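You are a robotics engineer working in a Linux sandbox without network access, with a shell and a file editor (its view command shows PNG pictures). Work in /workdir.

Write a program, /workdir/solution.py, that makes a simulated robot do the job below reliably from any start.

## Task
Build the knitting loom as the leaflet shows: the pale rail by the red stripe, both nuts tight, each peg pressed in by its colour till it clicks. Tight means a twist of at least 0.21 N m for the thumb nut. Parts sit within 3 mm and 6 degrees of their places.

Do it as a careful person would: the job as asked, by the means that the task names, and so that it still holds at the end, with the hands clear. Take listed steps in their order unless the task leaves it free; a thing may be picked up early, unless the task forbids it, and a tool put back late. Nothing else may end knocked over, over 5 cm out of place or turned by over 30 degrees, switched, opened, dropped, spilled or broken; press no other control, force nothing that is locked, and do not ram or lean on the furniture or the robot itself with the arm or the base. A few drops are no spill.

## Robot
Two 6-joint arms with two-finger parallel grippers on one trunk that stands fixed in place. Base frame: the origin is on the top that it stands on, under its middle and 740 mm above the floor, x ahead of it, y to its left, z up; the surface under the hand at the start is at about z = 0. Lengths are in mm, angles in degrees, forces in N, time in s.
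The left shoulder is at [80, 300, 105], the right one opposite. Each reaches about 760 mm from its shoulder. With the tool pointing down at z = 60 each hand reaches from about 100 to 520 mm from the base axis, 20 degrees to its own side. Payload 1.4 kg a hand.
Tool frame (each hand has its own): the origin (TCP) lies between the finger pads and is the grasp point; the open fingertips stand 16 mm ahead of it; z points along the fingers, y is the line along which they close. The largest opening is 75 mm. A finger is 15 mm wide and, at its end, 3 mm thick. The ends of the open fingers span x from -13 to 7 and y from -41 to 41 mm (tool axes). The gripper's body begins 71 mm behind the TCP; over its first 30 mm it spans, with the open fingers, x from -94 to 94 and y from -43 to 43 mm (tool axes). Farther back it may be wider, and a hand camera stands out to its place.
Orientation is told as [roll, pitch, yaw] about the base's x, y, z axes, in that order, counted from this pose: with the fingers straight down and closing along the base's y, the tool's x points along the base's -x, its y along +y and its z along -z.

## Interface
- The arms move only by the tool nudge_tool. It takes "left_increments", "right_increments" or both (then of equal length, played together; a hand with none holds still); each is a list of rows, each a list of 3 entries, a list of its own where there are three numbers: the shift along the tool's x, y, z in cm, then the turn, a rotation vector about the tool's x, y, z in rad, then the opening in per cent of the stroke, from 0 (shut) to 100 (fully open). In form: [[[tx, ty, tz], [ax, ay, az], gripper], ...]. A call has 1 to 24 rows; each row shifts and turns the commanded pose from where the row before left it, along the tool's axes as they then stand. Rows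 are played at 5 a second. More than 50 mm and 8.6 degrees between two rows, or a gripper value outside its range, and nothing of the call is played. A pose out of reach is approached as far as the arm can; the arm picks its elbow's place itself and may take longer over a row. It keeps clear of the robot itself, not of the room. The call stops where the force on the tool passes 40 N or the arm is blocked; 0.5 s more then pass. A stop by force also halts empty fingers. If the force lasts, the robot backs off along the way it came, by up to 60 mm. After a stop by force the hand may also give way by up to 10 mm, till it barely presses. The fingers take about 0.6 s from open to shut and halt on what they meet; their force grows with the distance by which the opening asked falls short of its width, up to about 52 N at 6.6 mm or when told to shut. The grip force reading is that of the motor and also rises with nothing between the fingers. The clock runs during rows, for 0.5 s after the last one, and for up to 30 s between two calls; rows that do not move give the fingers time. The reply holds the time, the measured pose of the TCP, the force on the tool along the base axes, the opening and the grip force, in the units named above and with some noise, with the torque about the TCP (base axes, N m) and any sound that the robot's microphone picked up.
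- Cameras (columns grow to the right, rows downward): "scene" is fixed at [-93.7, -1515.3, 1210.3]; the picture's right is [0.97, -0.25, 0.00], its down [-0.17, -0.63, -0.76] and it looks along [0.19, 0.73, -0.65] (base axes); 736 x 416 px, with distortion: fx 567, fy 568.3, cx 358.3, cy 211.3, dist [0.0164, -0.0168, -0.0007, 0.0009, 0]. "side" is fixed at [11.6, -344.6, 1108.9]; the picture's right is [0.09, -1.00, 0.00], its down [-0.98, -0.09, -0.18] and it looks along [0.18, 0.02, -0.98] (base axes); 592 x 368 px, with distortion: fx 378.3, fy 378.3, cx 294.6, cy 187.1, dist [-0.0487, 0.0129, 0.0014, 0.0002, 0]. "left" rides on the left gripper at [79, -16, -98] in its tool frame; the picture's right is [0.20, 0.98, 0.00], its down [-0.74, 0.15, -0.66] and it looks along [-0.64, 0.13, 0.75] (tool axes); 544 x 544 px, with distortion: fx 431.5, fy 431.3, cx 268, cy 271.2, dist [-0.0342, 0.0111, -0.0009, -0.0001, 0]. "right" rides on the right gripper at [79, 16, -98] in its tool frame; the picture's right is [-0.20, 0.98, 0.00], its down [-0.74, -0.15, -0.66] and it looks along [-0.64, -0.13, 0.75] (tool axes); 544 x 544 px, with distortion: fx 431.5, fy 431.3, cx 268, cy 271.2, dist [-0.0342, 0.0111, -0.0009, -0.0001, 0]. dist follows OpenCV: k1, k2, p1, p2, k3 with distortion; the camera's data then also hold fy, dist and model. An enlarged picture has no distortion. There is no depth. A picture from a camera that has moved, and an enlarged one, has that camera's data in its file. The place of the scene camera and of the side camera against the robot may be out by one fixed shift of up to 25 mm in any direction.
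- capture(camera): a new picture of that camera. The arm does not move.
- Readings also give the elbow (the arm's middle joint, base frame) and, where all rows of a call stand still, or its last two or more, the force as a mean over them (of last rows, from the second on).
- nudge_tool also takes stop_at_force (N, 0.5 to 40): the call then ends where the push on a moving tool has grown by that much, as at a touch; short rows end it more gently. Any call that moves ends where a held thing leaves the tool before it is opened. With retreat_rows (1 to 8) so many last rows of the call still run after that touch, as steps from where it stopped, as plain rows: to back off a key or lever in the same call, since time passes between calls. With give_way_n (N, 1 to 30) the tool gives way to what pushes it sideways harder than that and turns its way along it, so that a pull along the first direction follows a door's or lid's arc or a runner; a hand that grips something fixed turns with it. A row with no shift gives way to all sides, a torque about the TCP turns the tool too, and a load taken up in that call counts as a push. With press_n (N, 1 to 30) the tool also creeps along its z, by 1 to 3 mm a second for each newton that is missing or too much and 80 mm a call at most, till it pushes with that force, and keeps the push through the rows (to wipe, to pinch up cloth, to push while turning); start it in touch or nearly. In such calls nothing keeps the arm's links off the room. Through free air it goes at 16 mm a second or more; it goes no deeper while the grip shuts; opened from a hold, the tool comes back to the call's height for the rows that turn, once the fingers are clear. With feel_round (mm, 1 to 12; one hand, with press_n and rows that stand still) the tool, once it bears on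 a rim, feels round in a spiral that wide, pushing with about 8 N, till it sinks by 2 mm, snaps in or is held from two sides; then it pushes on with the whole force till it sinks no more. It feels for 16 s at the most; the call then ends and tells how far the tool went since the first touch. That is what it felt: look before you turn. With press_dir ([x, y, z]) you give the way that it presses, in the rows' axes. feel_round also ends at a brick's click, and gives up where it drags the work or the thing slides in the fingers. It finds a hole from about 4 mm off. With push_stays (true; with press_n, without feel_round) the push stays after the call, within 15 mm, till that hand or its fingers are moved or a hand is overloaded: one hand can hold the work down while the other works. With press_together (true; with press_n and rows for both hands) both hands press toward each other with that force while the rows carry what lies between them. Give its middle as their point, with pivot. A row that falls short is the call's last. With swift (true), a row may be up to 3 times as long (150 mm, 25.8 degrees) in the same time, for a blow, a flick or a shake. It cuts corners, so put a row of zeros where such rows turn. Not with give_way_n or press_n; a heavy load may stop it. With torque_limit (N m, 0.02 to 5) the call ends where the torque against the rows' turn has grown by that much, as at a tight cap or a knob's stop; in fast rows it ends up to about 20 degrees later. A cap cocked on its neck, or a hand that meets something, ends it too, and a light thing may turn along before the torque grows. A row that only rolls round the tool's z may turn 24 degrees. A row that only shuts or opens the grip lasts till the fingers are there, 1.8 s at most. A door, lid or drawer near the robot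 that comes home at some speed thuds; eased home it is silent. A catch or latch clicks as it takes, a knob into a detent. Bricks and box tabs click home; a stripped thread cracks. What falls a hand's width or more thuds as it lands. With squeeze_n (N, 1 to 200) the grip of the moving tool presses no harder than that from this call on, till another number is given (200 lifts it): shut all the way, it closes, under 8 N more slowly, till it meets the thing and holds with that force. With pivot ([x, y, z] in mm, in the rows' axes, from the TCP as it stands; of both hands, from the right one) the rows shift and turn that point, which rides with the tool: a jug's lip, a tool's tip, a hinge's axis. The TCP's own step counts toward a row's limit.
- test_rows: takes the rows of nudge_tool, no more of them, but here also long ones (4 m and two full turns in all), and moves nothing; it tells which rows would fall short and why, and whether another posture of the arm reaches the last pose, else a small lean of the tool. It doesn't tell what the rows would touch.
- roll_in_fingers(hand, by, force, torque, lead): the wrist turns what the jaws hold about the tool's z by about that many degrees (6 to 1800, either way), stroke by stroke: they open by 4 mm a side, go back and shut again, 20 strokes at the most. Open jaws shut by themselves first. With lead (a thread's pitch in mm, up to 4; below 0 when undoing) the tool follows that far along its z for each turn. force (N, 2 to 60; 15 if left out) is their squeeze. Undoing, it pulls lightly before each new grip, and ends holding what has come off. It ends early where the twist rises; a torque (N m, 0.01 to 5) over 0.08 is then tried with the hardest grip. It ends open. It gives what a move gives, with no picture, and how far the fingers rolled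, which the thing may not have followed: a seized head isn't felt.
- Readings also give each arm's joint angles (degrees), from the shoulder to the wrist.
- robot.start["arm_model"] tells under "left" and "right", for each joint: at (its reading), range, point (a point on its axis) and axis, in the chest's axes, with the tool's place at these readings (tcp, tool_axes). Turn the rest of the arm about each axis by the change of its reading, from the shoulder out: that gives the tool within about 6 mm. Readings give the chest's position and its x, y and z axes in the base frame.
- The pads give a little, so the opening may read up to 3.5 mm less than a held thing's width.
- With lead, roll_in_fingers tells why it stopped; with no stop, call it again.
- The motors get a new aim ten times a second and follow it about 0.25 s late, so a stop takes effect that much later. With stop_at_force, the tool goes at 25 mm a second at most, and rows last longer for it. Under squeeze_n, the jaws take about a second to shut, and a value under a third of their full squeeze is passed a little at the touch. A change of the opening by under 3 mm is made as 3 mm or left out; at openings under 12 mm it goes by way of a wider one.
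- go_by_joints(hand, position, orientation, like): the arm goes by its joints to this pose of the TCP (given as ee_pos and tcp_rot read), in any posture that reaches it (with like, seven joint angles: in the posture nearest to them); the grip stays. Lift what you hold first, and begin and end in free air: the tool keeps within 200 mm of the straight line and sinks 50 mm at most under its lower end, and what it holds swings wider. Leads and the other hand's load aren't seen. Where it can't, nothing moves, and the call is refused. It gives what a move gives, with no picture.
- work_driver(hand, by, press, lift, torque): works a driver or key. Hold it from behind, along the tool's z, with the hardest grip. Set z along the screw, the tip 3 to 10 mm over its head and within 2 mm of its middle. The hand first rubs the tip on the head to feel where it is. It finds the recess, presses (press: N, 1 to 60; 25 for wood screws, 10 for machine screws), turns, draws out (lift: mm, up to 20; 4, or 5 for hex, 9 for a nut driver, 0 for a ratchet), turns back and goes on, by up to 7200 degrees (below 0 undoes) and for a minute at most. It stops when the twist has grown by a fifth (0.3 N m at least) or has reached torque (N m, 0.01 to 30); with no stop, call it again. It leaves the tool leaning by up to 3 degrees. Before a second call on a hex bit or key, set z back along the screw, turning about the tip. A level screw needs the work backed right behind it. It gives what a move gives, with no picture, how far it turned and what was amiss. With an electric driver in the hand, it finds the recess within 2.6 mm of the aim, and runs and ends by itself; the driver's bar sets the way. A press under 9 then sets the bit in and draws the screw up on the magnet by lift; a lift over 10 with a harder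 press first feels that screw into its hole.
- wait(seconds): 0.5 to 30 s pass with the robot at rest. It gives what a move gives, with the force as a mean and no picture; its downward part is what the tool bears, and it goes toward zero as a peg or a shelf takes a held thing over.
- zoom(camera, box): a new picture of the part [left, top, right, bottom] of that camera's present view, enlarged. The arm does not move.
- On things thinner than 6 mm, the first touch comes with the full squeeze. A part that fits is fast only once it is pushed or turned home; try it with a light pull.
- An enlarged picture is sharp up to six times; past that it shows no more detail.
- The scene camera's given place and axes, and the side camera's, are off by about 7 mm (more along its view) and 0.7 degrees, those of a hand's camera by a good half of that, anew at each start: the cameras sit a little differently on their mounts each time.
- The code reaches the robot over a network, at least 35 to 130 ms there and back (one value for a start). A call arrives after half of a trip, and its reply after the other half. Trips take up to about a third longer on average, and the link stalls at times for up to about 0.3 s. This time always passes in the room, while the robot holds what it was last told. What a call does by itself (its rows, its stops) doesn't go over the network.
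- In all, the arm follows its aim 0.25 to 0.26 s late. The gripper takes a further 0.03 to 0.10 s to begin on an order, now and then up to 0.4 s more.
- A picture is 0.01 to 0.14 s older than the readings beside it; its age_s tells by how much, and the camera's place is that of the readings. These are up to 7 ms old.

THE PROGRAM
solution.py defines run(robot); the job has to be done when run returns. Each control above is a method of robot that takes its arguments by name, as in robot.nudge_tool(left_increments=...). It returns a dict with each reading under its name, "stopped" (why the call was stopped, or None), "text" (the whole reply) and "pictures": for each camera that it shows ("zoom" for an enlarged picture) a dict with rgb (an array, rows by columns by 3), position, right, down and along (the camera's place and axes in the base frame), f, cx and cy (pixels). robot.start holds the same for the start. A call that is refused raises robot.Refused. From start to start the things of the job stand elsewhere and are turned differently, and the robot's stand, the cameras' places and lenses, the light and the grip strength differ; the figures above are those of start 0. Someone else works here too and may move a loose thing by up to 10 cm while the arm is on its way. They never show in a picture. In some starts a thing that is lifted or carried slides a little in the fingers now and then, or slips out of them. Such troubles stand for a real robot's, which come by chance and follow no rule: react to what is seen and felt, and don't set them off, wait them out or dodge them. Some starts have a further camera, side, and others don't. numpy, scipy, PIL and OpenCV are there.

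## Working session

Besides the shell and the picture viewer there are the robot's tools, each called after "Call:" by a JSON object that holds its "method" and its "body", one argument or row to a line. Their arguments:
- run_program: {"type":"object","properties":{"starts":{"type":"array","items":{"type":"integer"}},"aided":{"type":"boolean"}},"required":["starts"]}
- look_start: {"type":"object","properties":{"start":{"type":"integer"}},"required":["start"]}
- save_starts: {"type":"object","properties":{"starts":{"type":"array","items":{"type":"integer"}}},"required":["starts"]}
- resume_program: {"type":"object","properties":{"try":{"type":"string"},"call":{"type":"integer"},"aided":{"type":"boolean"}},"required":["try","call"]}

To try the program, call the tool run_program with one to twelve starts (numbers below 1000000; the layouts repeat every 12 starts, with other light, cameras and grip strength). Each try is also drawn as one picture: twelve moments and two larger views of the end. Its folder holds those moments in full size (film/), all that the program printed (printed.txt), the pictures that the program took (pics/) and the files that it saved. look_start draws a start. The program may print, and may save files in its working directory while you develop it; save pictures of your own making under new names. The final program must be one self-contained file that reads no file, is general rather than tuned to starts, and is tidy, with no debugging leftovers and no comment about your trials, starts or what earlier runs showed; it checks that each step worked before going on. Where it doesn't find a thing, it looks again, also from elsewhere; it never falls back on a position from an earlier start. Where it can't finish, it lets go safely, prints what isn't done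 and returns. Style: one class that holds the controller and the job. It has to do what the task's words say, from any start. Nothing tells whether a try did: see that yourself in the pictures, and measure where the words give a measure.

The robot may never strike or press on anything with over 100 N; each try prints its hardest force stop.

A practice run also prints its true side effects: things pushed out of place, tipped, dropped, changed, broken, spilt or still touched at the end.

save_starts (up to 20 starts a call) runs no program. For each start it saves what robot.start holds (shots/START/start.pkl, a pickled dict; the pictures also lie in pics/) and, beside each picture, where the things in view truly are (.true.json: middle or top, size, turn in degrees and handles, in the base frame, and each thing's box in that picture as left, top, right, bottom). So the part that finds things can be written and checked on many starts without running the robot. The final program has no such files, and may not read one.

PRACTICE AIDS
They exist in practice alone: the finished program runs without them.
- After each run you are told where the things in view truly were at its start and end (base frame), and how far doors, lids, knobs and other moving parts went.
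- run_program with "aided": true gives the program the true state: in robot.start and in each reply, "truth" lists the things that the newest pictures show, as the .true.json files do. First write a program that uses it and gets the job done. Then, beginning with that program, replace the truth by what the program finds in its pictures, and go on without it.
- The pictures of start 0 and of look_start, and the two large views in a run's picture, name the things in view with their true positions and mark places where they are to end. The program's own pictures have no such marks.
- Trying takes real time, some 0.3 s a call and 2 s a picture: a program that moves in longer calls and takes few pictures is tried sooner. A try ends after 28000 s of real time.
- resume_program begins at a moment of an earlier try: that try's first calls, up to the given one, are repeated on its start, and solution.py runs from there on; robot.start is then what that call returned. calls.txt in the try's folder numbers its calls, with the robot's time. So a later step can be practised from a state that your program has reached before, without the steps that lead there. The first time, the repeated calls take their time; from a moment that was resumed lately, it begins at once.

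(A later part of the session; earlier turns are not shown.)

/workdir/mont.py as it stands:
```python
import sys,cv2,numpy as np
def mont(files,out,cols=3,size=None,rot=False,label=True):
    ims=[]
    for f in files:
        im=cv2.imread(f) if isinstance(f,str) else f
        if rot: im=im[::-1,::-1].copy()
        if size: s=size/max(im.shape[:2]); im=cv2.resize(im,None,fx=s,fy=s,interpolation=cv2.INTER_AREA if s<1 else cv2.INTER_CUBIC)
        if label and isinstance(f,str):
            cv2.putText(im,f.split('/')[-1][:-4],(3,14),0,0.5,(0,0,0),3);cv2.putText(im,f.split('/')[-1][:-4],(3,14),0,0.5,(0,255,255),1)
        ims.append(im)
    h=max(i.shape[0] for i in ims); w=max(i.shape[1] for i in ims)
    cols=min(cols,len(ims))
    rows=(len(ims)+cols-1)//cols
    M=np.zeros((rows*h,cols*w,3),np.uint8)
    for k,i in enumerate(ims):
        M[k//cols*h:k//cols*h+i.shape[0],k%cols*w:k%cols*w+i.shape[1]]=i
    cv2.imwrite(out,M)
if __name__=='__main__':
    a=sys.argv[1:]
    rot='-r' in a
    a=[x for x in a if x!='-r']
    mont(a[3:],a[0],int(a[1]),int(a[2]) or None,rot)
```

Call:
{"method": "run_program", "body": {
  "starts": [120,121,122,123,124,125,126,127,128,129,130,131],
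  "aided": true
}}

```text
start 120: the program ran to its end; ended at 1317 s after 1139 calls; force stops 3, the hardest at 46 N; side effects: kb peg9 is still touched; picture: runs/023_start120/film.png
truly, at the start (base frame, mm): knitting loom stand middle [275.0, -252.0, 41.0], turned -93.0 degrees; pale rail middle [386.0, -237.0, 11.0], turned -91.0 degrees; dark rail middle [469.0, -269.0, 11.0], turned -85.0 degrees; clamp bar middle [167.0, -125.0, 7.0], turned -14.0 degrees; clamp bar middle [462.0, -21.0, 7.0], turned -128.0 degrees; orange loom peg middle [243.0, -466.0, 34.0], turned 90.0 degrees; teal loom peg middle [358.0, -522.0, 7.0], turned 126.0 degrees; orange loom peg middle [243.0, -508.0, 34.0], turned 90.0 degrees; teal loom peg middle [383.0, -604.0, 7.0], turned 90.0 degrees; orange loom peg middle [177.0, -615.0, 7.0], turned -78.0 degrees; teal loom peg middle [89.0, -442.0, 7.0], turned -14.0 degrees; orange loom peg middle [386.0, -459.0, 7.0], turned -137.0 degrees; teal loom peg middle [288.0, -634.0, 34.0], turned 90.0 degrees; orange loom peg middle [288.0, -550.0, 34.0], turned 90.0 degrees; teal loom peg middle [243.0, -592.0, 34.0], turned 90.0 degrees; thumb nut middle [62.0, 85.0, 8.0], turned 148.0 degrees
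truly, at the end (base frame, mm): knitting loom stand middle [310.0, -262.0, 41.0], turned -79.0 degrees; pale rail middle [282.0, -268.0, 45.0], turned -79.0 degrees; dark rail middle [337.0, -257.0, 45.0], turned 101.0 degrees; clamp bar middle [285.0, -135.0, 63.0], turned -79.0 degrees; clamp bar middle [334.0, -389.0, 63.0], turned -79.0 degrees; orange loom peg middle [345.0, -297.0, 72.0], turned 161.0 degrees; teal loom peg middle [322.0, -179.0, 73.0], turned -145.0 degrees; orange loom peg middle [330.0, -218.0, 73.0], turned -158.0 degrees; teal loom peg middle [383.0, -604.0, 7.0], turned 90.0 degrees; orange loom peg middle [177.0, -615.0, 7.0], turned -78.0 degrees; teal loom peg middle [89.0, -442.0, 7.0], turned -14.0 degrees; orange loom peg middle [386.0, -459.0, 7.0], turned -137.0 degrees; teal loom peg middle [352.0, -336.0, 73.0], turned -179.0 degrees; orange loom peg middle [392.0, -381.0, 67.0], turned 167.0 degrees; teal loom peg middle [337.0, -257.0, 72.0], turned -159.0 degrees; thumb nut middle [335.0, -390.0, 77.0], turned 23.0 degrees
Not done: peg 1 of the pale rail, peg 2 of the pale rail, peg 3 of the pale rail, peg 4 of the pale rail, peg 5 of the pale rail. The last trouble: stopped in row 2 (right hand): the force on the tool passed its limit at 46 N (the readings are from after the stop); the commanded pose is now the measured one.

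start 121: the program ran to its end; ended at 437 s after 314 calls; force stops 0; side effects: none; picture: runs/023_start121/film.png
truly, at the start (base frame, mm): knitting loom stand middle [243.0, -218.0, 41.0], turned -102.0 degrees; pale rail middle [412.0, -198.0, 11.0], turned -89.0 degrees; dark rail middle [466.0, -298.0, 11.0], turned 88.0 degrees; clamp bar middle [85.0, -39.0, 7.0], turned -2.0 degrees; clamp bar middle [261.0, 16.0, 7.0], turned 84.0 degrees; orange loom peg middle [324.0, -420.0, 7.0], turned -180.0 degrees; teal loom peg middle [386.0, -513.0, 7.0], turned 4.0 degrees; orange loom peg middle [243.0, -508.0, 34.0], turned 90.0 degrees; teal loom peg middle [433.0, -566.0, 7.0], turned -81.0 degrees; orange loom peg middle [112.0, -631.0, 7.0], turned -77.0 degrees; teal loom peg middle [243.0, -550.0, 34.0], turned 90.0 degrees; orange loom peg middle [327.0, -476.0, 7.0], turned 84.0 degrees; teal loom peg middle [366.0, -576.0, 7.0], turned -65.0 degrees; orange loom peg middle [288.0, -550.0, 34.0], turned 90.0 degrees; teal loom peg middle [243.0, -592.0, 34.0], turned 90.0 degrees; thumb nut middle [249.0, 236.0, 8.0], turned 77.0 degrees
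truly, at the end (base frame, mm): knitting loom stand middle [243.0, -218.0, 41.0], turned -102.0 degrees; pale rail middle [215.0, -212.0, 45.0], turned -102.0 degrees; dark rail middle [270.0, -224.0, 45.0], turned 78.0 degrees; clamp bar middle [216.0, -345.0, 63.0], turned -102.0 degrees; clamp bar middle [269.0, -91.0, 63.0], turned 78.0 degrees; orange loom peg middle [324.0, -420.0, 7.0], turned -180.0 degrees; teal loom peg middle [386.0, -513.0, 7.0], turned 4.0 degrees; teal loom peg middle [433.0, -566.0, 7.0], turned -81.0 degrees; orange loom peg middle [112.0, -631.0, 7.0], turned -77.0 degrees; orange loom peg middle [327.0, -476.0, 7.0], turned 84.0 degrees; teal loom peg middle [366.0, -576.0, 7.0], turned -65.0 degrees; orange loom peg middle [288.0, -550.0, 34.0], turned 90.0 degrees; teal loom peg middle [243.0, -592.0, 34.0], turned 90.0 degrees; thumb nut middle [249.0, 236.0, 8.0], turned 77.0 degrees; thumb nut middle [270.0, -91.0, 82.0], turned -180.0 degrees; ball of yarn middle [500.0, 270.0, 47.0], turned -90.0 degrees
Not done: left thumb nut, right thumb nut, peg 1 of the dark rail, peg 2 of the dark rail, peg 3 of the dark rail, peg 4 of the dark rail, peg 5 of the dark rail, peg 1 of the pale rail, peg 2 of the pale rail, peg 3 of the pale rail, peg 4 of the pale rail, peg 5 of the pale rail. The last trouble: a pose is out of reach.

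start 122: the program ran to its end; ended at 342 s after 254 calls; force stops 0; side effects: none; picture: runs/023_start122/film.png
truly, at the start (base frame, mm): knitting loom stand middle [280.0, -250.0, 41.0], turned -90.0 degrees; pale rail middle [380.0, -236.0, 11.0], turned -94.0 degrees; dark rail middle [441.0, -377.0, 11.0], turned -89.0 degrees; clamp bar middle [349.0, 47.0, 7.0], turned -11.0 degrees; clamp bar middle [141.0, -136.0, 7.0], turned -122.0 degrees; orange loom peg middle [146.0, -444.0, 7.0], turned 9.0 degrees; teal loom peg middle [288.0, -508.0, 34.0], turned 90.0 degrees; orange loom peg middle [243.0, -508.0, 34.0], turned 90.0 degrees; teal loom peg middle [288.0, -592.0, 34.0], turned 90.0 degrees; orange loom peg middle [131.0, -643.0, 7.0], turned -46.0 degrees; teal loom peg middle [95.0, -503.0, 7.0], turned -103.0 degrees; orange loom peg middle [338.0, -479.0, 7.0], turned -139.0 degrees; teal loom peg middle [288.0, -634.0, 34.0], turned 90.0 degrees; orange loom peg middle [288.0, -550.0, 34.0], turned 90.0 degrees; teal loom peg middle [186.0, -547.0, 7.0], turned 85.0 degrees; thumb nut middle [285.0, 22.0, 8.0], turned -54.0 degrees
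truly, at the end (base frame, mm): knitting loom stand middle [280.0, -250.0, 41.0], turned -90.0 degrees; pale rail middle [252.0, -250.0, 45.0], turned -90.0 degrees; dark rail middle [308.0, -250.0, 45.0], turned 90.0 degrees; clamp bar middle [279.0, -380.0, 63.0], turned -90.0 degrees; clamp bar middle [279.0, -120.0, 63.0], turned 90.0 degrees; orange loom peg middle [146.0, -444.0, 7.0], turned 9.0 degrees; teal loom peg middle [288.0, -508.0, 34.0], turned 90.0 degrees; orange loom peg middle [243.0, -508.0, 34.0], turned 90.0 degrees; teal loom peg middle [288.0, -592.0, 34.0], turned 90.0 degrees; orange loom peg middle [131.0, -643.0, 7.0], turned -46.0 degrees; teal loom peg middle [95.0, -503.0, 7.0], turned -103.0 degrees; orange loom peg middle [338.0, -479.0, 7.0], turned -139.0 degrees; teal loom peg middle [288.0, -634.0, 34.0], turned 90.0 degrees; orange loom peg middle [288.0, -550.0, 34.0], turned 90.0 degrees; teal loom peg middle [186.0, -547.0, 7.0], turned 85.0 degrees; thumb nut middle [281.0, -162.0, 15.0], turned 166.0 degrees
Not done: left thumb nut, right thumb nut, peg 1 of the dark rail, peg 2 of the dark rail, peg 3 of the dark rail, peg 4 of the dark rail, peg 5 of the dark rail, peg 1 of the pale rail, peg 2 of the pale rail, peg 3 of the pale rail, peg 4 of the pale rail, peg 5 of the pale rail. The last trouble: a pose is out of reach.

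start 123: the program ran to its end; ended at 1227 s after 920 calls; force stops 0; side effects: none; picture: runs/023_start123/film.png
truly, at the start (base frame, mm): knitting loom stand middle [265.0, -253.0, 41.0], turned -89.0 degrees; pale rail middle [379.0, -322.0, 11.0], turned -92.0 degrees; dark rail middle [468.0, -142.0, 11.0], turned -95.0 degrees; clamp bar middle [401.0, -12.0, 7.0], turned 176.0 degrees; clamp bar middle [140.0, -76.0, 7.0], turned 57.0 degrees; orange loom peg middle [165.0, -389.0, 7.0], turned 78.0 degrees; teal loom peg middle [288.0, -508.0, 34.0], turned 90.0 degrees; orange loom peg middle [70.0, -432.0, 7.0], turned -34.0 degrees; teal loom peg middle [385.0, -538.0, 7.0], turned 30.0 degrees; orange loom peg middle [133.0, -735.0, 7.0], turned -95.0 degrees; teal loom peg middle [152.0, -530.0, 7.0], turned 131.0 degrees; orange loom peg middle [288.0, -466.0, 34.0], turned 90.0 degrees; teal loom peg middle [431.0, -602.0, 7.0], turned 127.0 degrees; orange loom peg middle [288.0, -550.0, 34.0], turned 90.0 degrees; teal loom peg middle [243.0, -592.0, 34.0], turned 90.0 degrees; thumb nut middle [244.0, 74.0, 8.0], turned 126.0 degrees
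truly, at the end (base frame, mm): knitting loom stand middle [265.0, -253.0, 41.0], turned -89.0 degrees; pale rail middle [237.0, -253.0, 45.0], turned 91.0 degrees; dark rail middle [293.0, -253.0, 45.0], turned -89.0 degrees; clamp bar middle [267.0, -382.0, 63.0], turned 91.0 degrees; clamp bar middle [264.0, -122.0, 63.0], turned -89.0 degrees; orange loom peg middle [238.0, -333.0, 72.0], turned 176.0 degrees; teal loom peg middle [292.0, -173.0, 72.0], turned 172.0 degrees; orange loom peg middle [236.0, -173.0, 72.0], turned -122.0 degrees; teal loom peg middle [238.0, -293.0, 73.0], turned -178.0 degrees; orange loom peg middle [237.0, -253.0, 73.0], turned -159.0 degrees; teal loom peg middle [294.0, -333.0, 73.0], turned 177.0 degrees; orange loom peg middle [292.0, -213.0, 73.0], turned 170.0 degrees; teal loom peg middle [236.0, -213.0, 72.0], turned -173.0 degrees; teal loom peg middle [293.0, -253.0, 72.0], turned -169.0 degrees; thumb nut middle [267.0, -383.0, 77.0], turned -64.0 degrees; thumb nut middle [263.0, -123.0, 77.0], turned 105.0 degrees
The loom is built.

start 124: the program ran to its end; ended at 1258 s after 1104 calls; force stops 0; side effects: none; picture: runs/023_start124/film.png
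truly, at the start (base frame, mm): knitting loom stand middle [280.0, -235.0, 41.0], turned -91.0 degrees; pale rail middle [390.0, -250.0, 11.0], turned -90.0 degrees; dark rail middle [446.0, -237.0, 11.0], turned -93.0 degrees; clamp bar middle [283.0, 21.0, 7.0], turned -72.0 degrees; clamp bar middle [111.0, -102.0, 7.0], turned 21.0 degrees; orange loom peg middle [131.0, -389.0, 7.0], turned 178.0 degrees; teal loom peg middle [420.0, -463.0, 7.0], turned -57.0 degrees; orange loom peg middle [149.0, -479.0, 7.0], turned 164.0 degrees; teal loom peg middle [282.0, -577.0, 34.0], turned 89.0 degrees; orange loom peg middle [130.0, -711.0, 7.0], turned 164.0 degrees; teal loom peg middle [238.0, -534.0, 34.0], turned 89.0 degrees; orange loom peg middle [337.0, -437.0, 7.0], turned -89.0 degrees; teal loom peg middle [339.0, -696.0, 7.0], turned -159.0 degrees; orange loom peg middle [283.0, -535.0, 34.0], turned 89.0 degrees; teal loom peg middle [155.0, -609.0, 7.0], turned 83.0 degrees; thumb nut middle [149.0, 85.0, 8.0], turned -37.0 degrees
truly, at the end (base frame, mm): knitting loom stand middle [280.0, -235.0, 41.0], turned -91.0 degrees; pale rail middle [252.0, -234.0, 45.0], turned -91.0 degrees; dark rail middle [308.0, -235.0, 45.0], turned -91.0 degrees; clamp bar middle [277.0, -364.0, 63.0], turned -91.0 degrees; clamp bar middle [282.0, -105.0, 63.0], turned -91.0 degrees; orange loom peg middle [131.0, -389.0, 7.0], turned 178.0 degrees; teal loom peg middle [420.0, -463.0, 7.0], turned -57.0 degrees; orange loom peg middle [251.0, -315.0, 72.0], turned -175.0 degrees; teal loom peg middle [308.0, -235.0, 72.0], turned 171.0 degrees; orange loom peg middle [130.0, -711.0, 7.0], turned 164.0 degrees; teal loom peg middle [306.0, -315.0, 73.0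], turned 151.0 degrees; orange loom peg middle [309.0, -195.0, 73.0], turned -33.0 degrees; teal loom peg middle [339.0, -696.0, 7.0], turned -159.0 degrees; orange loom peg middle [307.0, -275.0, 73.0], turned 171.0 degrees; teal loom peg middle [310.0, -155.0, 72.0], turned -153.0 degrees; thumb nut middle [283.0, -105.0, 77.0], turned 26.0 degrees
Not done: peg 1 of the pale rail, peg 2 of the pale rail, peg 3 of the pale rail, peg 4 of the pale rail, peg 5 of the pale rail. The last trouble: a pose is out of reach.

start 125: the program ran to its end; ended at 1819 s after 1437 calls; force stops 0; side effects: none; picture: runs/023_start125/film.png
truly, at the start (base frame, mm): knitting loom stand middle [271.0, -258.0, 41.0], turned -90.0 degrees; pale rail middle [381.0, -245.0, 11.0], turned -93.0 degrees; dark rail middle [453.0, -258.0, 11.0], turned 99.0 degrees; clamp bar middle [476.0, -2.0, 7.0], turned -67.0 degrees; clamp bar middle [216.0, -27.0, 7.0], turned -102.0 degrees; orange loom peg middle [243.0, -466.0, 34.0], turned 90.0 degrees; teal loom peg middle [345.0, -521.0, 7.0], turned 53.0 degrees; orange loom peg middle [80.0, -502.0, 7.0], turned -90.0 degrees; teal loom peg middle [288.0, -592.0, 34.0], turned 90.0 degrees; orange loom peg middle [169.0, -702.0, 7.0], turned 161.0 degrees; teal loom peg middle [143.0, -524.0, 7.0], turned 69.0 degrees; orange loom peg middle [402.0, -437.0, 7.0], turned 171.0 degrees; teal loom peg middle [301.0, -696.0, 7.0], turned 173.0 degrees; orange loom peg middle [288.0, -550.0, 34.0], turned 90.0 degrees; teal loom peg middle [163.0, -577.0, 7.0], turned 142.0 degrees; thumb nut middle [306.0, 103.0, 8.0], turned 128.0 degrees
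truly, at the end (base frame, mm): knitting loom stand middle [271.0, -258.0, 41.0], turned -90.0 degrees; pale rail middle [242.0, -258.0, 45.0], turned -90.0 degrees; dark rail middle [298.0, -257.0, 45.0], turned -90.0 degrees; clamp bar middle [272.0, -388.0, 63.0], turned -90.0 degrees; clamp bar middle [270.0, -127.0, 63.0], turned -90.0 degrees; orange loom peg middle [298.0, -217.0, 73.0], turned 168.0 degrees; teal loom peg middle [242.0, -298.0, 73.0], turned 145.0 degrees; orange loom peg middle [242.0, -258.0, 72.0], turned -145.0 degrees; teal loom peg middle [298.0, -177.0, 73.0], turned -169.0 degrees; orange loom peg middle [243.0, -178.0, 72.0], turned -133.0 degrees; teal loom peg middle [298.0, -337.0, 72.0], turned 180.0 degrees; orange loom peg middle [242.0, -338.0, 72.0], turned 166.0 degrees; teal loom peg middle [242.0, -218.0, 72.0], turned -137.0 degrees; orange loom peg middle [298.0, -297.0, 72.0], turned 172.0 degrees; teal loom peg middle [298.0, -257.0, 73.0], turned -174.0 degrees; thumb nut middle [271.0, -388.0, 77.0], turned -153.0 degrees
Not done: peg 5 of the pale rail. The last trouble: a pose is out of reach.

start 126: the program ran to its end; ended at 1373 s after 1137 calls; force stops 0; side effects: none; picture: runs/023_start126/film.png
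truly, at the start (base frame, mm): knitting loom stand middle [268.0, -250.0, 41.0], turned -94.0 degrees; pale rail middle [384.0, -166.0, 11.0], turned -86.0 degrees; dark rail middle [461.0, -297.0, 11.0], turned -88.0 degrees; clamp bar middle [279.0, -21.0, 7.0], turned -169.0 degrees; clamp bar middle [131.0, -123.0, 7.0], turned 13.0 degrees; orange loom peg middle [102.0, -454.0, 7.0], turned -142.0 degrees; teal loom peg middle [386.0, -486.0, 7.0], turned 88.0 degrees; orange loom peg middle [196.0, -484.0, 7.0], turned -167.0 degrees; teal loom peg middle [288.0, -592.0, 34.0], turned 90.0 degrees; orange loom peg middle [181.0, -683.0, 7.0], turned -121.0 degrees; teal loom peg middle [160.0, -520.0, 7.0], turned 95.0 degrees; orange loom peg middle [387.0, -375.0, 7.0], turned 108.0 degrees; teal loom peg middle [355.0, -743.0, 7.0], turned -73.0 degrees; orange loom peg middle [380.0, -589.0, 7.0], turned -63.0 degrees; teal loom peg middle [83.0, -592.0, 7.0], turned -65.0 degrees; thumb nut middle [130.0, 27.0, 8.0], turned 127.0 degrees
truly, at the end (base frame, mm): knitting loom stand middle [268.0, -250.0, 41.0], turned -94.0 degrees; pale rail middle [240.0, -248.0, 45.0], turned -94.0 degrees; dark rail middle [295.0, -252.0, 45.0], turned 86.0 degrees; clamp bar middle [259.0, -379.0, 63.0], turned 87.0 degrees; clamp bar middle [276.0, -120.0, 63.0], turned -94.0 degrees; orange loom peg middle [298.0, -212.0, 72.0], turned -162.0 degrees; teal loom peg middle [300.0, -172.0, 73.0], turned -161.0 degrees; orange loom peg middle [235.0, -328.0, 72.0], turned 139.0 degrees; teal loom peg middle [290.0, -332.0, 73.0], turned 166.0 degrees; orange loom peg middle [181.0, -683.0, 7.0], turned -121.0 degrees; teal loom peg middle [295.0, -252.0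, 72.0], turned -172.0 degrees; orange loom peg middle [293.0, -292.0, 72.0], turned 177.0 degrees; teal loom peg middle [355.0, -743.0, 7.0], turned -73.0 degrees; orange loom peg middle [380.0, -589.0, 7.0], turned -63.0 degrees; teal loom peg middle [83.0, -592.0, 7.0], turned -65.0 degrees; thumb nut middle [276.0, -120.0, 77.0], turned -23.0 degrees
Not done: peg 1 of the pale rail, peg 2 of the pale rail, peg 3 of the pale rail, peg 4 of the pale rail, peg 5 of the pale rail. The last trouble: a pose is out of reach.

start 127: the program ran to its end; ended at 1481 s after 1213 calls; force stops 0; side effects: none; picture: runs/023_start127/film.png
truly, at the start (base frame, mm): knitting loom stand middle [261.0, -265.0, 41.0], turned -87.0 degrees; pale rail middle [379.0, -235.0, 11.0], turned -90.0 degrees; dark rail middle [435.0, -232.0, 11.0], turned -86.0 degrees; clamp bar middle [429.0, -15.0, 7.0], turned 158.0 degrees; clamp bar middle [185.0, -42.0, 7.0], turned -75.0 degrees; orange loom peg middle [243.0, -466.0, 34.0], turned 90.0 degrees; teal loom peg middle [347.0, -523.0, 7.0], turned -46.0 degrees; orange loom peg middle [68.0, -472.0, 7.0], turned -87.0 degrees; teal loom peg middle [431.0, -510.0, 7.0], turned 172.0 degrees; orange loom peg middle [203.0, -707.0, 7.0], turned -130.0 degrees; teal loom peg middle [243.0, -550.0, 34.0], turned 90.0 degrees; orange loom peg middle [387.0, -453.0, 7.0], turned 169.0 degrees; teal loom peg middle [283.0, -726.0, 7.0], turned 93.0 degrees; orange loom peg middle [371.0, -607.0, 7.0], turned -67.0 degrees; teal loom peg middle [192.0, -558.0, 7.0], turned 83.0 degrees; thumb nut middle [270.0, 52.0, 8.0], turned -119.0 degrees
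truly, at the end (base frame, mm): knitting loom stand middle [261.0, -265.0, 41.0], turned -87.0 degrees; pale rail middle [233.0, -266.0, 45.0], turned -87.0 degrees; dark rail middle [289.0, -264.0, 45.0], turned -87.0 degrees; clamp bar middle [268.0, -395.0, 63.0], turned 93.0 degrees; clamp bar middle [255.0, -135.0, 63.0], turned -88.0 degrees; orange loom peg middle [291.0, -304.0, 72.0], turned 153.0 degrees; teal loom peg middle [285.0, -184.0, 72.0], turned 170.0 degrees; orange loom peg middle [287.0, -224.0, 73.0], turned -164.0 degrees; teal loom peg middle [431.0, -510.0, 7.0], turned 172.0 degrees; orange loom peg middle [238.0, -346.0, 72.0], turned 169.0 degrees; teal loom peg middle [293.0, -343.0, 72.0], turned 154.0 degrees; orange loom peg middle [387.0, -453.0, 7.0], turned 169.0 degrees; teal loom peg middle [283.0, -726.0, 7.0], turned 93.0 degrees; orange loom peg middle [371.0, -607.0, 7.0], turned -67.0 degrees; teal loom peg middle [289.0, -264.0, 72.0], turned -170.0 degrees; thumb nut middle [256.0, -136.0, 77.0], turned -131.0 degrees
Not done: peg 1 of the pale rail, peg 2 of the pale rail, peg 3 of the pale rail, peg 4 of the pale rail, peg 5 of the pale rail. The last trouble: a pose is out of reach.

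start 128: the program ran to its end; ended at 1436 s after 1013 calls; force stops 12, the hardest at 80 N; side effects: none; picture: runs/023_start128/film.png
truly, at the start (base frame, mm): knitting loom stand middle [280.0, -200.0, 41.0], turned -90.0 degrees; pale rail middle [411.0, -224.0, 11.0], turned -93.0 degrees; dark rail middle [479.0, -90.0, 11.0], turned 94.0 degrees; clamp bar middle [390.0, 52.0, 7.0], turned -69.0 degrees; clamp bar middle [266.0, 15.0, 7.0], turned -123.0 degrees; orange loom peg middle [156.0, -274.0, 7.0], turned -158.0 degrees; teal loom peg middle [473.0, -434.0, 7.0], turned -103.0 degrees; orange loom peg middle [243.0, -458.0, 34.0], turned 90.0 degrees; teal loom peg middle [405.0, -533.0, 7.0], turned 13.0 degrees; orange loom peg middle [164.0, -502.0, 7.0], turned -151.0 degrees; teal loom peg middle [243.0, -500.0, 34.0], turned 90.0 degrees; orange loom peg middle [430.0, -410.0, 7.0], turned 81.0 degrees; teal loom peg middle [176.0, -675.0, 7.0], turned -115.0 degrees; orange loom peg middle [288.0, -500.0, 34.0], turned 90.0 degrees; teal loom peg middle [243.0, -542.0, 34.0], turned 90.0 degrees; thumb nut middle [163.0, 126.0, 8.0], turned 163.0 degrees
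truly, at the end (base frame, mm): knitting loom stand middle [280.0, -200.0, 41.0], turned -90.0 degrees; pale rail middle [252.0, -199.0, 45.0], turned -90.0 degrees; dark rail middle [308.0, -200.0, 45.0], turned -90.0 degrees; clamp bar middle [280.0, -330.0, 63.0], turned -90.0 degrees; clamp bar middle [280.0, -70.0, 63.0], turned 90.0 degrees; orange loom peg middle [156.0, -274.0, 7.0], turned -158.0 degrees; teal loom peg middle [308.0, -120.0, 72.0], turned -158.0 degrees; orange loom peg middle [308.0, -241.0, 72.0], turned 172.0 degrees; teal loom peg middle [252.0, -159.0, 72.0], turned -141.0 degrees; orange loom peg middle [251.0, -199.0, 72.0], turned -154.0 degrees; teal loom peg middle [308.0, -280.0, 72.0], turned 170.0 degrees; orange loom peg middle [252.0, -279.0, 72.0], turned -153.0 degrees; teal loom peg middle [204.0, -154.0, 10.0], turned -131.0 degrees; orange loom peg middle [308.0, -160.0, 73.0], turned 171.0 degrees; teal loom peg middle [308.0, -200.0, 72.0], turned -169.0 degrees; thumb nut middle [281.0, -70.0, 77.0], turned 170.0 degrees
Not done: peg 5 of the pale rail. The last trouble: a pose is out of reach.

start 129: the program ran to its end; ended at 330 s after 250 calls; force stops 0; side effects: none; picture: runs/023_start129/film.png
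truly, at the start (base frame, mm): knitting loom stand middle [267.0, -253.0, 41.0], turned -85.0 degrees; pale rail middle [381.0, -242.0, 11.0], turned -92.0 degrees; dark rail middle [444.0, -226.0, 11.0], turned -90.0 degrees; clamp bar middle [378.0, 6.0, 7.0], turned -42.0 degrees; clamp bar middle [248.0, -14.0, 7.0], turned -121.0 degrees; orange loom peg middle [150.0, -338.0, 7.0], turned 103.0 degrees; teal loom peg middle [414.0, -454.0, 7.0], turned 100.0 degrees; orange loom peg middle [243.0, -508.0, 34.0], turned 90.0 degrees; teal loom peg middle [322.0, -604.0, 7.0], turned 154.0 degrees; orange loom peg middle [123.0, -699.0, 7.0], turned -76.0 degrees; teal loom peg middle [243.0, -550.0, 34.0], turned 90.0 degrees; orange loom peg middle [363.0, -489.0, 7.0], turned 116.0 degrees; teal loom peg middle [344.0, -725.0, 7.0], turned -108.0 degrees; orange loom peg middle [350.0, -563.0, 7.0], turned 156.0 degrees; teal loom peg middle [90.0, -500.0, 7.0], turned 160.0 degrees; thumb nut middle [121.0, 47.0, 8.0], turned 126.0 degrees
truly, at the end (base frame, mm): knitting loom stand middle [267.0, -253.0, 41.0], turned -85.0 degrees; pale rail middle [239.0, -255.0, 45.0], turned -85.0 degrees; dark rail middle [294.0, -250.0, 45.0], turned -85.0 degrees; clamp bar middle [278.0, -381.0, 63.0], turned -85.0 degrees; clamp bar middle [254.0, -124.0, 63.0], turned -85.0 degrees; orange loom peg middle [150.0, -338.0, 7.0], turned 103.0 degrees; teal loom peg middle [414.0, -454.0, 7.0], turned 100.0 degrees; orange loom peg middle [243.0, -508.0, 34.0], turned 90.0 degrees; teal loom peg middle [322.0, -604.0, 7.0], turned 154.0 degrees; orange loom peg middle [123.0, -699.0, 7.0], turned -76.0 degrees; teal loom peg middle [243.0, -550.0, 34.0],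 turned 90.0 degrees; orange loom peg middle [363.0, -489.0, 7.0], turned 116.0 degrees; teal loom peg middle [344.0, -725.0, 7.0], turned -108.0 degrees; orange loom peg middle [350.0, -563.0, 7.0], turned 156.0 degrees; teal loom peg middle [90.0, -500.0, 7.0], turned 160.0 degrees; thumb nut middle [244.0, -116.0, 82.0], turned 24.0 degrees
Not done: left thumb nut, right thumb nut, peg 1 of the dark rail, peg 2 of the dark rail, peg 3 of the dark rail, peg 4 of the dark rail, peg 5 of the dark rail, peg 1 of the pale rail, peg 2 of the pale rail, peg 3 of the pale rail, peg 4 of the pale rail, peg 5 of the pale rail. The last trouble: a pose is out of reach.

start 130: the program ran to its end; ended at 1786 s after 1450 calls; force stops 0; side effects: none; picture: runs/023_start130/film.png
truly, at the start (base frame, mm): knitting loom stand middle [280.0, -150.0, 41.0], turned -90.0 degrees; pale rail middle [403.0, -155.0, 11.0], turned -88.0 degrees; dark rail middle [478.0, -195.0, 11.0], turned 84.0 degrees; clamp bar middle [119.0, -127.0, 7.0], turned 99.0 degrees; clamp bar middle [352.0, 89.0, 7.0], turned -68.0 degrees; orange loom peg middle [171.0, -350.0, 7.0], turned 85.0 degrees; teal loom peg middle [323.0, -396.0, 7.0], turned 93.0 degrees; orange loom peg middle [243.0, -408.0, 34.0], turned 90.0 degrees; teal loom peg middle [364.0, -526.0, 7.0], turned 53.0 degrees; orange loom peg middle [187.0, -521.0, 7.0], turned -148.0 degrees; teal loom peg middle [243.0, -450.0, 34.0], turned 90.0 degrees; orange loom peg middle [393.0, -345.0, 7.0], turned 67.0 degrees; teal loom peg middle [352.0, -604.0, 7.0], turned -114.0 degrees; orange loom peg middle [430.0, -437.0, 7.0], turned 153.0 degrees; teal loom peg middle [243.0, -492.0, 34.0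], turned 90.0 degrees; thumb nut middle [163.0, 180.0, 8.0], turned 153.0 degrees
truly, at the end (base frame, mm): knitting loom stand middle [280.0, -150.0, 41.0], turned -90.0 degrees; pale rail middle [251.0, -151.0, 45.0], turned -90.0 degrees; dark rail middle [308.0, -151.0, 45.0], turned 90.0 degrees; clamp bar middle [279.0, -20.0, 63.0], turned 90.0 degrees; clamp bar middle [279.0, -280.0, 63.0], turned -90.0 degrees; orange loom peg middle [308.0, -191.0, 73.0], turned 147.0 degrees; teal loom peg middle [323.0, -396.0, 7.0], turned 93.0 degrees; orange loom peg middle [308.0, -111.0, 72.0], turned -169.0 degrees; teal loom peg middle [364.0, -526.0, 7.0], turned 53.0 degrees; orange loom peg middle [252.0, -231.0, 72.0], turned -158.0 degrees; teal loom peg middle [308.0, -151.0, 72.0], turned 170.0 degrees; orange loom peg middle [542.0, -51.0, 7.0], turned 52.0 degrees; teal loom peg middle [308.0, -231.0, 72.0], turned -164.0 degrees; orange loom peg middle [387.0, -117.0, 7.0], turned 116.0 degrees; teal loom peg middle [308.0, -71.0, 72.0], turned -150.0 degrees; thumb nut middle [280.0, -20.0, 77.0], turned -95.0 degrees
Not done: peg 1 of the pale rail, peg 2 of the pale rail, peg 3 of the pale rail, peg 4 of the pale rail, peg 5 of the pale rail. The last trouble: a pose is out of reach.

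start 131: the program ran to its end; ended at 507 s after 364 calls; force stops 0; side effects: none; picture: runs/023_start131/film.png
truly, at the start (base frame, mm): knitting loom stand middle [280.0, -150.0, 41.0], turned -90.0 degrees; pale rail middle [408.0, -187.0, 11.0], turned -88.0 degrees; dark rail middle [473.0, -135.0, 11.0], turned 93.0 degrees; clamp bar middle [169.0, 82.0, 7.0], turned -165.0 degrees; clamp bar middle [346.0, 85.0, 7.0], turned 86.0 degrees; orange loom peg middle [132.0, -185.0, 7.0], turned 85.0 degrees; teal loom peg middle [411.0, -403.0, 7.0], turned 83.0 degrees; orange loom peg middle [158.0, -372.0, 7.0], turned -4.0 degrees; teal loom peg middle [288.0, -492.0, 34.0], turned 90.0 degrees; orange loom peg middle [262.0, -596.0, 7.0], turned -85.0 degrees; teal loom peg middle [87.0, -422.0, 7.0], turned 162.0 degrees; orange loom peg middle [344.0, -336.0, 7.0], turned 138.0 degrees; teal loom peg middle [422.0, -508.0, 7.0], turned -89.0 degrees; orange loom peg middle [288.0, -450.0, 34.0], turned 90.0 degrees; teal loom peg middle [96.0, -499.0, 7.0], turned -90.0 degrees; thumb nut middle [64.0, 140.0, 8.0], turned -83.0 degrees
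truly, at the end (base frame, mm): knitting loom stand middle [280.0, -150.0, 41.0], turned -90.0 degrees; pale rail middle [252.0, -151.0, 45.0], turned -90.0 degrees; dark rail middle [307.0, -151.0, 45.0], turned 90.0 degrees; clamp bar middle [279.0, -20.0, 63.0], turned 90.0 degrees; clamp bar middle [279.0, -280.0, 63.0], turned 90.0 degrees; orange loom peg middle [132.0, -185.0, 7.0], turned 85.0 degrees; teal loom peg middle [411.0, -403.0, 7.0], turned 83.0 degrees; orange loom peg middle [158.0, -372.0, 7.0], turned -4.0 degrees; teal loom peg middle [288.0, -492.0, 34.0], turned 90.0 degrees; orange loom peg middle [262.0, -596.0, 7.0], turned -85.0 degrees; teal loom peg middle [87.0, -422.0, 7.0], turned 162.0 degrees; orange loom peg middle [344.0, -336.0, 7.0], turned 138.0 degrees; teal loom peg middle [422.0, -508.0, 7.0], turned -89.0 degrees; orange loom peg middle [288.0, -450.0, 34.0], turned 90.0 degrees; teal loom peg middle [96.0, -499.0, 7.0], turned -90.0 degrees; thumb nut middle [64.0, 138.0, 8.0], turned -84.0 degrees
Not done: left thumb nut, right thumb nut, peg 1 of the dark rail, peg 2 of the dark rail, peg 3 of the dark rail, peg 4 of the dark rail, peg 5 of the dark rail, peg 1 of the pale rail, peg 2 of the pale rail, peg 3 of the pale rail, peg 4 of the pale rail, peg 5 of the pale rail. The last trouble: a pose is out of reach.
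```

```bash
cd /workdir; cat > tb.sh <<'E'
#!/bin/bash
for d in runs/$1_start*; do echo "# ${d#runs/}"; grep -E "TROUBLE|left \w+ False|Traceback" $d/notes.txt | sed -E 's/stopped in row [0-9]+ \(right hand\): //; s/; the commanded.*//; s/\(the readings.*//; s/ t[0-9]+\]//; s/TROUBLE //; s/ \[.*//' | awk '{n=substr($1,2); $1=""; if($0==p){c++} else {if(p!="")printf "%s%s x%d; ",f,p,c; p=$0;c=1;f=n}} END{if(p!="")printf "%s%s x%d\n",f,p,c}'; done
E
chmod +x tb.sh; ./tb.sh 023 | cut -c1-900
```

```text
# 023_start120
245 the left thumb nut doesn't show on its stud x1; 646 left orange False True x22; 1127 the force on the tool passed its limit at 40 N x1; 1128 the arm was blocked x1; 1133 the force on the tool passed its limit at 40 N x1; 1137 the force on the tool passed its limit at 46 N x1
# 023_start121
223 the left thumb nut doesn't show on its stud x11; 306 a pose is out of reach x3
# 023_start122
193 the left thumb nut doesn't show on its stud x11; 246 a pose is out of reach x3
# 023_start123
912 a pose is out of reach x3
# 023_start124
645 left orange False True x22; 1097 a pose is out of reach x3
# 023_start125
954 left orange False True x21; 1429 a pose is out of reach x3
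# 023_start126
222 the left thumb nut doesn't show on its stud x4; 705 left orange False True x21; 1130 a pose is out of reach x3
# 023_start127
768 left orange False True x21; 1206 a pose is out of reach x3
# 023_start128
261 the left thumb nut doesn't show on its stud x2; 363 the held thing left the tool x1; 958 the force on the tool passed its limit at 65 N x1; 962 the force on the tool passed its limit at 74 N x1; 966 the force on the tool passed its limit at 49 N x1; 970 the force on the tool passed its limit at 51 N x1; 974 the force on the tool passed its limit at 48 N x1; 978 the force on the tool passed its limit at 64 N x1; 982 the force on the tool passed its limit at 40 N x1; 986 the force on the tool passed its limit at 48 N x1; 990 the force on the tool passed its limit at 59 N x1; 994 the force on the tool passed its limit at 80 N x1; 998 the force on the tool passed its limit at 63 N x1; 1002 the force on the tool passed its limit at 49 N x1; 1005 a pose is out of reach x3
# 023_start129
190 the left thumb nut doesn't show on its stud x11; 243 a pose is out of reach x3
# 023_start130
344 the held thing left the tool x1; 574 the held part doesn't show in the fingers x1; 603 left orange False False x1; 613 a orange part was not where it had been x1; 678 left orange False False x1; 732 a orange part was not where it had been x1; 761 the held part doesn't show in the fingers x1; 793 left orange False False x1; 820 a orange part was not where it had been x1; 848 the held part doesn't show in the fingers x1; 981 a orange part was not where it had been x1; 1046 left orange False True x19; 1443 a pose is out of reach x3
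# 023_start131
195 the fingers missed a nut part x12; 355 a pose is out of reach x3
```

```bash
cd /workdir && cat > nt.sh <<'E'
#!/bin/bash
awk -v a=$2 -v b=$3 '{n=substr($1,2)+0} n>=a&&n<=b' runs/$1/notes.txt | grep -v -E "\] ==" | sed -E 's/ +/ /g; s/ t[0-9]+\]//; s/namespace//; s/np.float64//; s/array//' | cut -c1-${4:-140}
E
chmod +x nt.sh; ./nt.sh 023_start124 628 690; grep -h heard runs/023_start*/notes.txt | cut -d' ' -f4- | sort | uniq -c
```

```text
[634 in orange [ 0.37 0.25 10.66 -0.04 -0.03] 1.5
[635 in orange [ 0.3 -0.06 8.86 -0.05 -0.03] 4.2
[636 press 6.86 [ 0.65 0.21 8.44 -0.14 -0.04] [-0.18 0.06 0.03] 5.0
[637 press 5.36 [ 0.67 -0.12 6.94 -0.14 -0.04] [-0.54 -0.06 0.09] 7.4
[638 press 3.86 [ 0.52 -0.31 6.04 -0.14 -0.04] [-0.91 0.05 0.16] 9.9
[639 press 2.36 [ 0.59 0.12 4.63 -0.24 -0.04] [-1.19 0.29 0.2 ] 12.8
[640 press 0.86 [ 0.7 0.2 2.73 -0.24 -0.04] [-1.45 0.23 0.25] 12.2
[641 !! nudge_tool ['heard: snap']
[641 press -0.64 [ 0.75 -0.48 1.35 -0.14 -0.04] [-1.78 0.12 0.31] 14.5
[645 left orange False True [ 0.08 0.03 2.22 -0.71 -0.04 0. ]
[645 pick orange [ 260.01 -310.84 74.19] (spot=([ 0., 0., 51.]), heading=0, width=16, lean=8, opening=30, direct=True, cost=(0.0))
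[653 at grip [-1.57 -0.85 -0.18 -0.04 0.19 -0.27] [-0.5, 0.5, 1.7]
[656 press 0.59 [ 0.48 -0.02 2.42 -0.16 -0.07] [-1.43 0.12 0.13] 4.1
[657 press -0.91 [ 0.58 -0.11 1.91 -0.26 -0.08] [-1.66 0.18 0.15] 14.2
[658 press -2.41 [ 0.59 0.21 1.29 -0.37 -0.09] [-1.9 0.31 0.17] 18.4
[659 press -3.91 [ 1.18 -0.09 -0.07 -0.66 -0.11] [-2.09 0.23 0.18] 23.7
[660 press -5.41 [ 1.69 0.33 -0.99 -0.76 -0.12] [-2.5 0.36 0.21] 24.2
[661 press -6.91 [ 2.91 0.68 -2.33 -0.87 -0.03] [-3.2 0.2 0.26] 26.2
[662 press -8.41 [ 2.93 0.49 -2.56 -0.98 0.06] [-4.69 -0.25 0.37] 28.2
[663 press -9.91 [ 3.11 0.08 -2.88 -1.08 0.05] [-6.12 -0.62 0.48] 34.7
[667 left orange False True [0.04 0.1 1.87 0.68 0.17 0. ]
[667 pick orange [ 260.61 -310.77 73.79] (spot=([ 0., 0., 51.]), heading=0, width=16, lean=8, opening=30, direct=True, cost=(0.0))
[675 at grip [-0.56 -0.45 0.95 0.08 -0.13 -0.01] [0.0, 1.0, 1.9]
[678 press 0.11 [ 0.62 -0.41 2.01 0.03 0.16] [-0.18 -0.17 0.03] 7.9
[679 press -1.39 [ 0.61 -0.42 1.8 0.04 0.17] [-0.63 0.02 0.1 ] 11.6
[680 press -2.89 [0.69 0.19 1.6 0.05 0.08] [-1.07 0.2 0.17] 20.0
[681 press -4.39 [ 1.07 -0.54 0.79 -0.05 0.08] [-1.58 0.02 0.24] 21.2
[682 press -5.89 [ 1.29 0.53 -0.58 -0.35 0.05] [-2.3 0.34 0.34] 24.4
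[683 press -7.39 [ 3.08 0.24 -1.85 -0.64 0.03] [-2.98 -0.06 0.42] 26.1
[684 press -8.89 [ 3.29 0.36 -2.18 -0.84 0.02] [-4.72 -0.25 0.65] 31.0
[685 press -10.39 [ 3.3 0.49 -2.44 -1.14 0. ] [-6.48 -0.53 0.85] 34.1
[689 left orange False True [ 0.03 0.12 1.91 0.18 -0.38 -0. ]
[689 pick orange [ 260.34 -311.04 73.81] (spot=([ 0., 0., 51.]), heading=0, width=16, lean=8, opening=30, direct=True, cost=(0.0))
      1 nudge_tool ['heard: pop', 'stopped in row 6 (right hand): the force on the tool passed its limit at 74 N (the readings are from after the stop); the commanded pose is now the measured one']
      1 nudge_tool ['heard: pop']
     59 nudge_tool ['heard: snap']
```

```bash
cd /workdir && ls runs/023_start124/ov_06[234]*; python3 mont.py v/a.png 2 700 runs/023_start124/ov_0627* runs/023_start124/ov_0628* runs/023_start124/ov_0629* runs/023_start124/ov_0645*
```

```text
runs/023_start124/ov_0624_146.jpg
runs/023_start124/ov_0626_147.jpg
runs/023_start124/ov_0629_148.jpg
runs/023_start124/ov_0630_149.jpg
runs/023_start124/ov_0645_150.jpg
runs/023_start124/ov_0647_151.jpg
runs/023_start124/ov_0648_152.jpg[ WARN:0@0.014] global loadsave.cpp:275 findDecoder imread_('runs/023_start124/ov_0627*'): can't open/read file: check file path/integrity
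Traceback (most recent call last):
  File "/workdir/mont.py", line 22, in <module>
    mont(a[3:],a[0],int(a[1]),int(a[2]) or None,rot)
    ~~~~^^^^^^^^^^^^^^^^^^^^^^^^^^^^^^^^^^^^^^^^^^^^
  File "/workdir/mont.py", line 7, in mont
    if size: s=size/max(im.shape[:2]); im=cv2.resize(im,None,fx=s,fy=s,interpolation=cv2.INTER_AREA if s<1 else cv2.INTER_CUBIC)
                        ^^^^^^^^
AttributeError: 'NoneType' object has no attribute 'shape'
```

View /workdir/v/a.png

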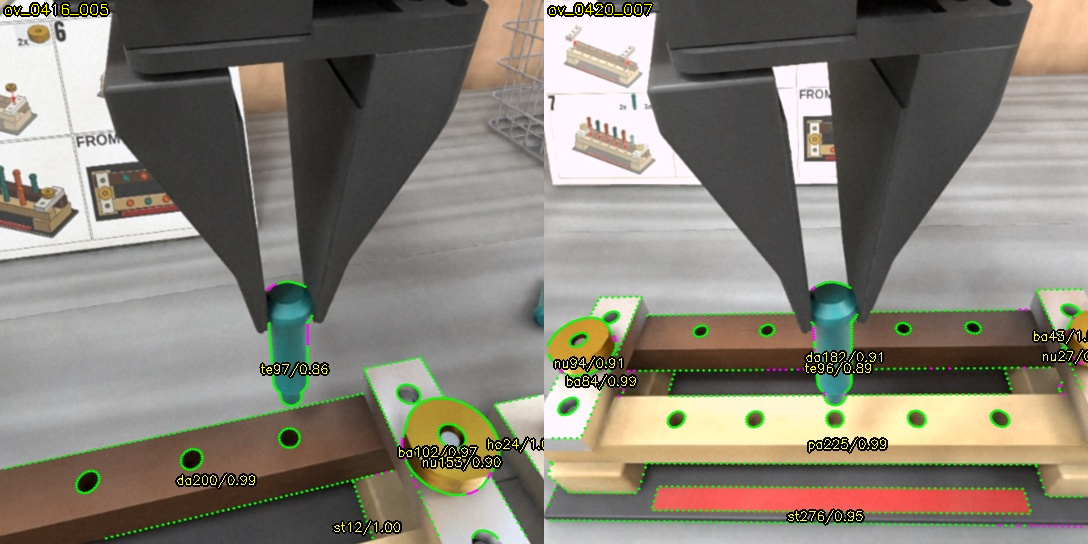

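```bash
cd /workdir && cat > ov.sh <<'E'
#!/bin/bash
# ov.sh RUN from to [cols size]
f=$(ls runs/$1/ov_*.jpg | awk -v a=$2 -v b=$3 '{split($0,p,"ov_"); n=substr(p[2],1,4)+0} n>=a&&n<=b')
python3 mont.py v/a.png ${4:-3} ${5:-500} $f
E
chmod +x ov.sh; ./ov.sh 023_start124 629 645 3 600; grep -h "left " runs/023_start12[358]/notes.txt | grep -v -E "STEP|TROU|!!|False" | awk '{print $4,$0}' | sed -E 's/\[[0-9]+ t[0-9]+\] left \w+ True True//' | grep -E "orange|teal" | tr -s ' ' | tr '\n' ';'
```

```text
teal [-0.03 0.21 0.65 0.56 -0.01 0. ];orange [-0.06 0.13 1.12 0.61 0.04 0. ];teal [-0.01 0.13 0.3 0.17 0.16 0. ];orange [ 0.08 0.14 0.19 0.35 0.02 -0. ];teal [ 0.14 0.06 1.32 0.03 -0.48 0.01];orange [0.16 0.15 1.33 0.17 0.03 0. ];teal [-0.08 0.09 1.97 -0.08 0.11 0. ];orange [-0.03 0.1 1.99 -0.3 0.03 0. ];teal [-0.04 -0.04 0.9 -1.01 -0.23 0. ];orange [-0.04 0.11 1.21 -0.19 -0.1 -0. ];teal [-0.07 0.25 1.39 0.89 0.4 -0. ];orange [-0.11 0.25 0.86 0.77 0.18 -0. ];teal [-0.03 0.35 0.96 0.91 0.44 0. ];orange [0.16 0.18 0.63 1.2 0.08 0. ];teal [ 0.36 0.16 0.42 1.81 -0.76 -0. ];orange [-0.08 0.05 1.52 -0.5 -0.23 -0. ];teal [-0.11 -0.16 1.83 -1.97 0.58 -0. ];orange [-0.06 0.04 1.86 -0.49 -0.2 0. ];teal [ 0.04 -0.12 0.44 -0.71 -0.61 -0. ];teal [-0.11 -0.23 0.46 -0.97 0.1 0.01];orange [-0.03 -0.22 0.96 -0.4 0.01 -0. ];teal [ 0.11 -0.23 0.48 -1.32 -0.39 0. ];orange [ 0.19 -0.18 0.76 -0.63 -0.7 -0. ];teal [ 0.11 -0.26 0.52 -1.19 -0.39 -0. ];orange [ 0. 0.06 1.56 -0.64 -0.58 -0. ];teal [-0.08 0.1 1.62 -0.28 0.12 0. ];orange [-0.01 0.05 1.4 -0.26 -0.43 -0. ];teal [-0.02 -0.06 0.97 -0.82 -0.25 -0. ];
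```

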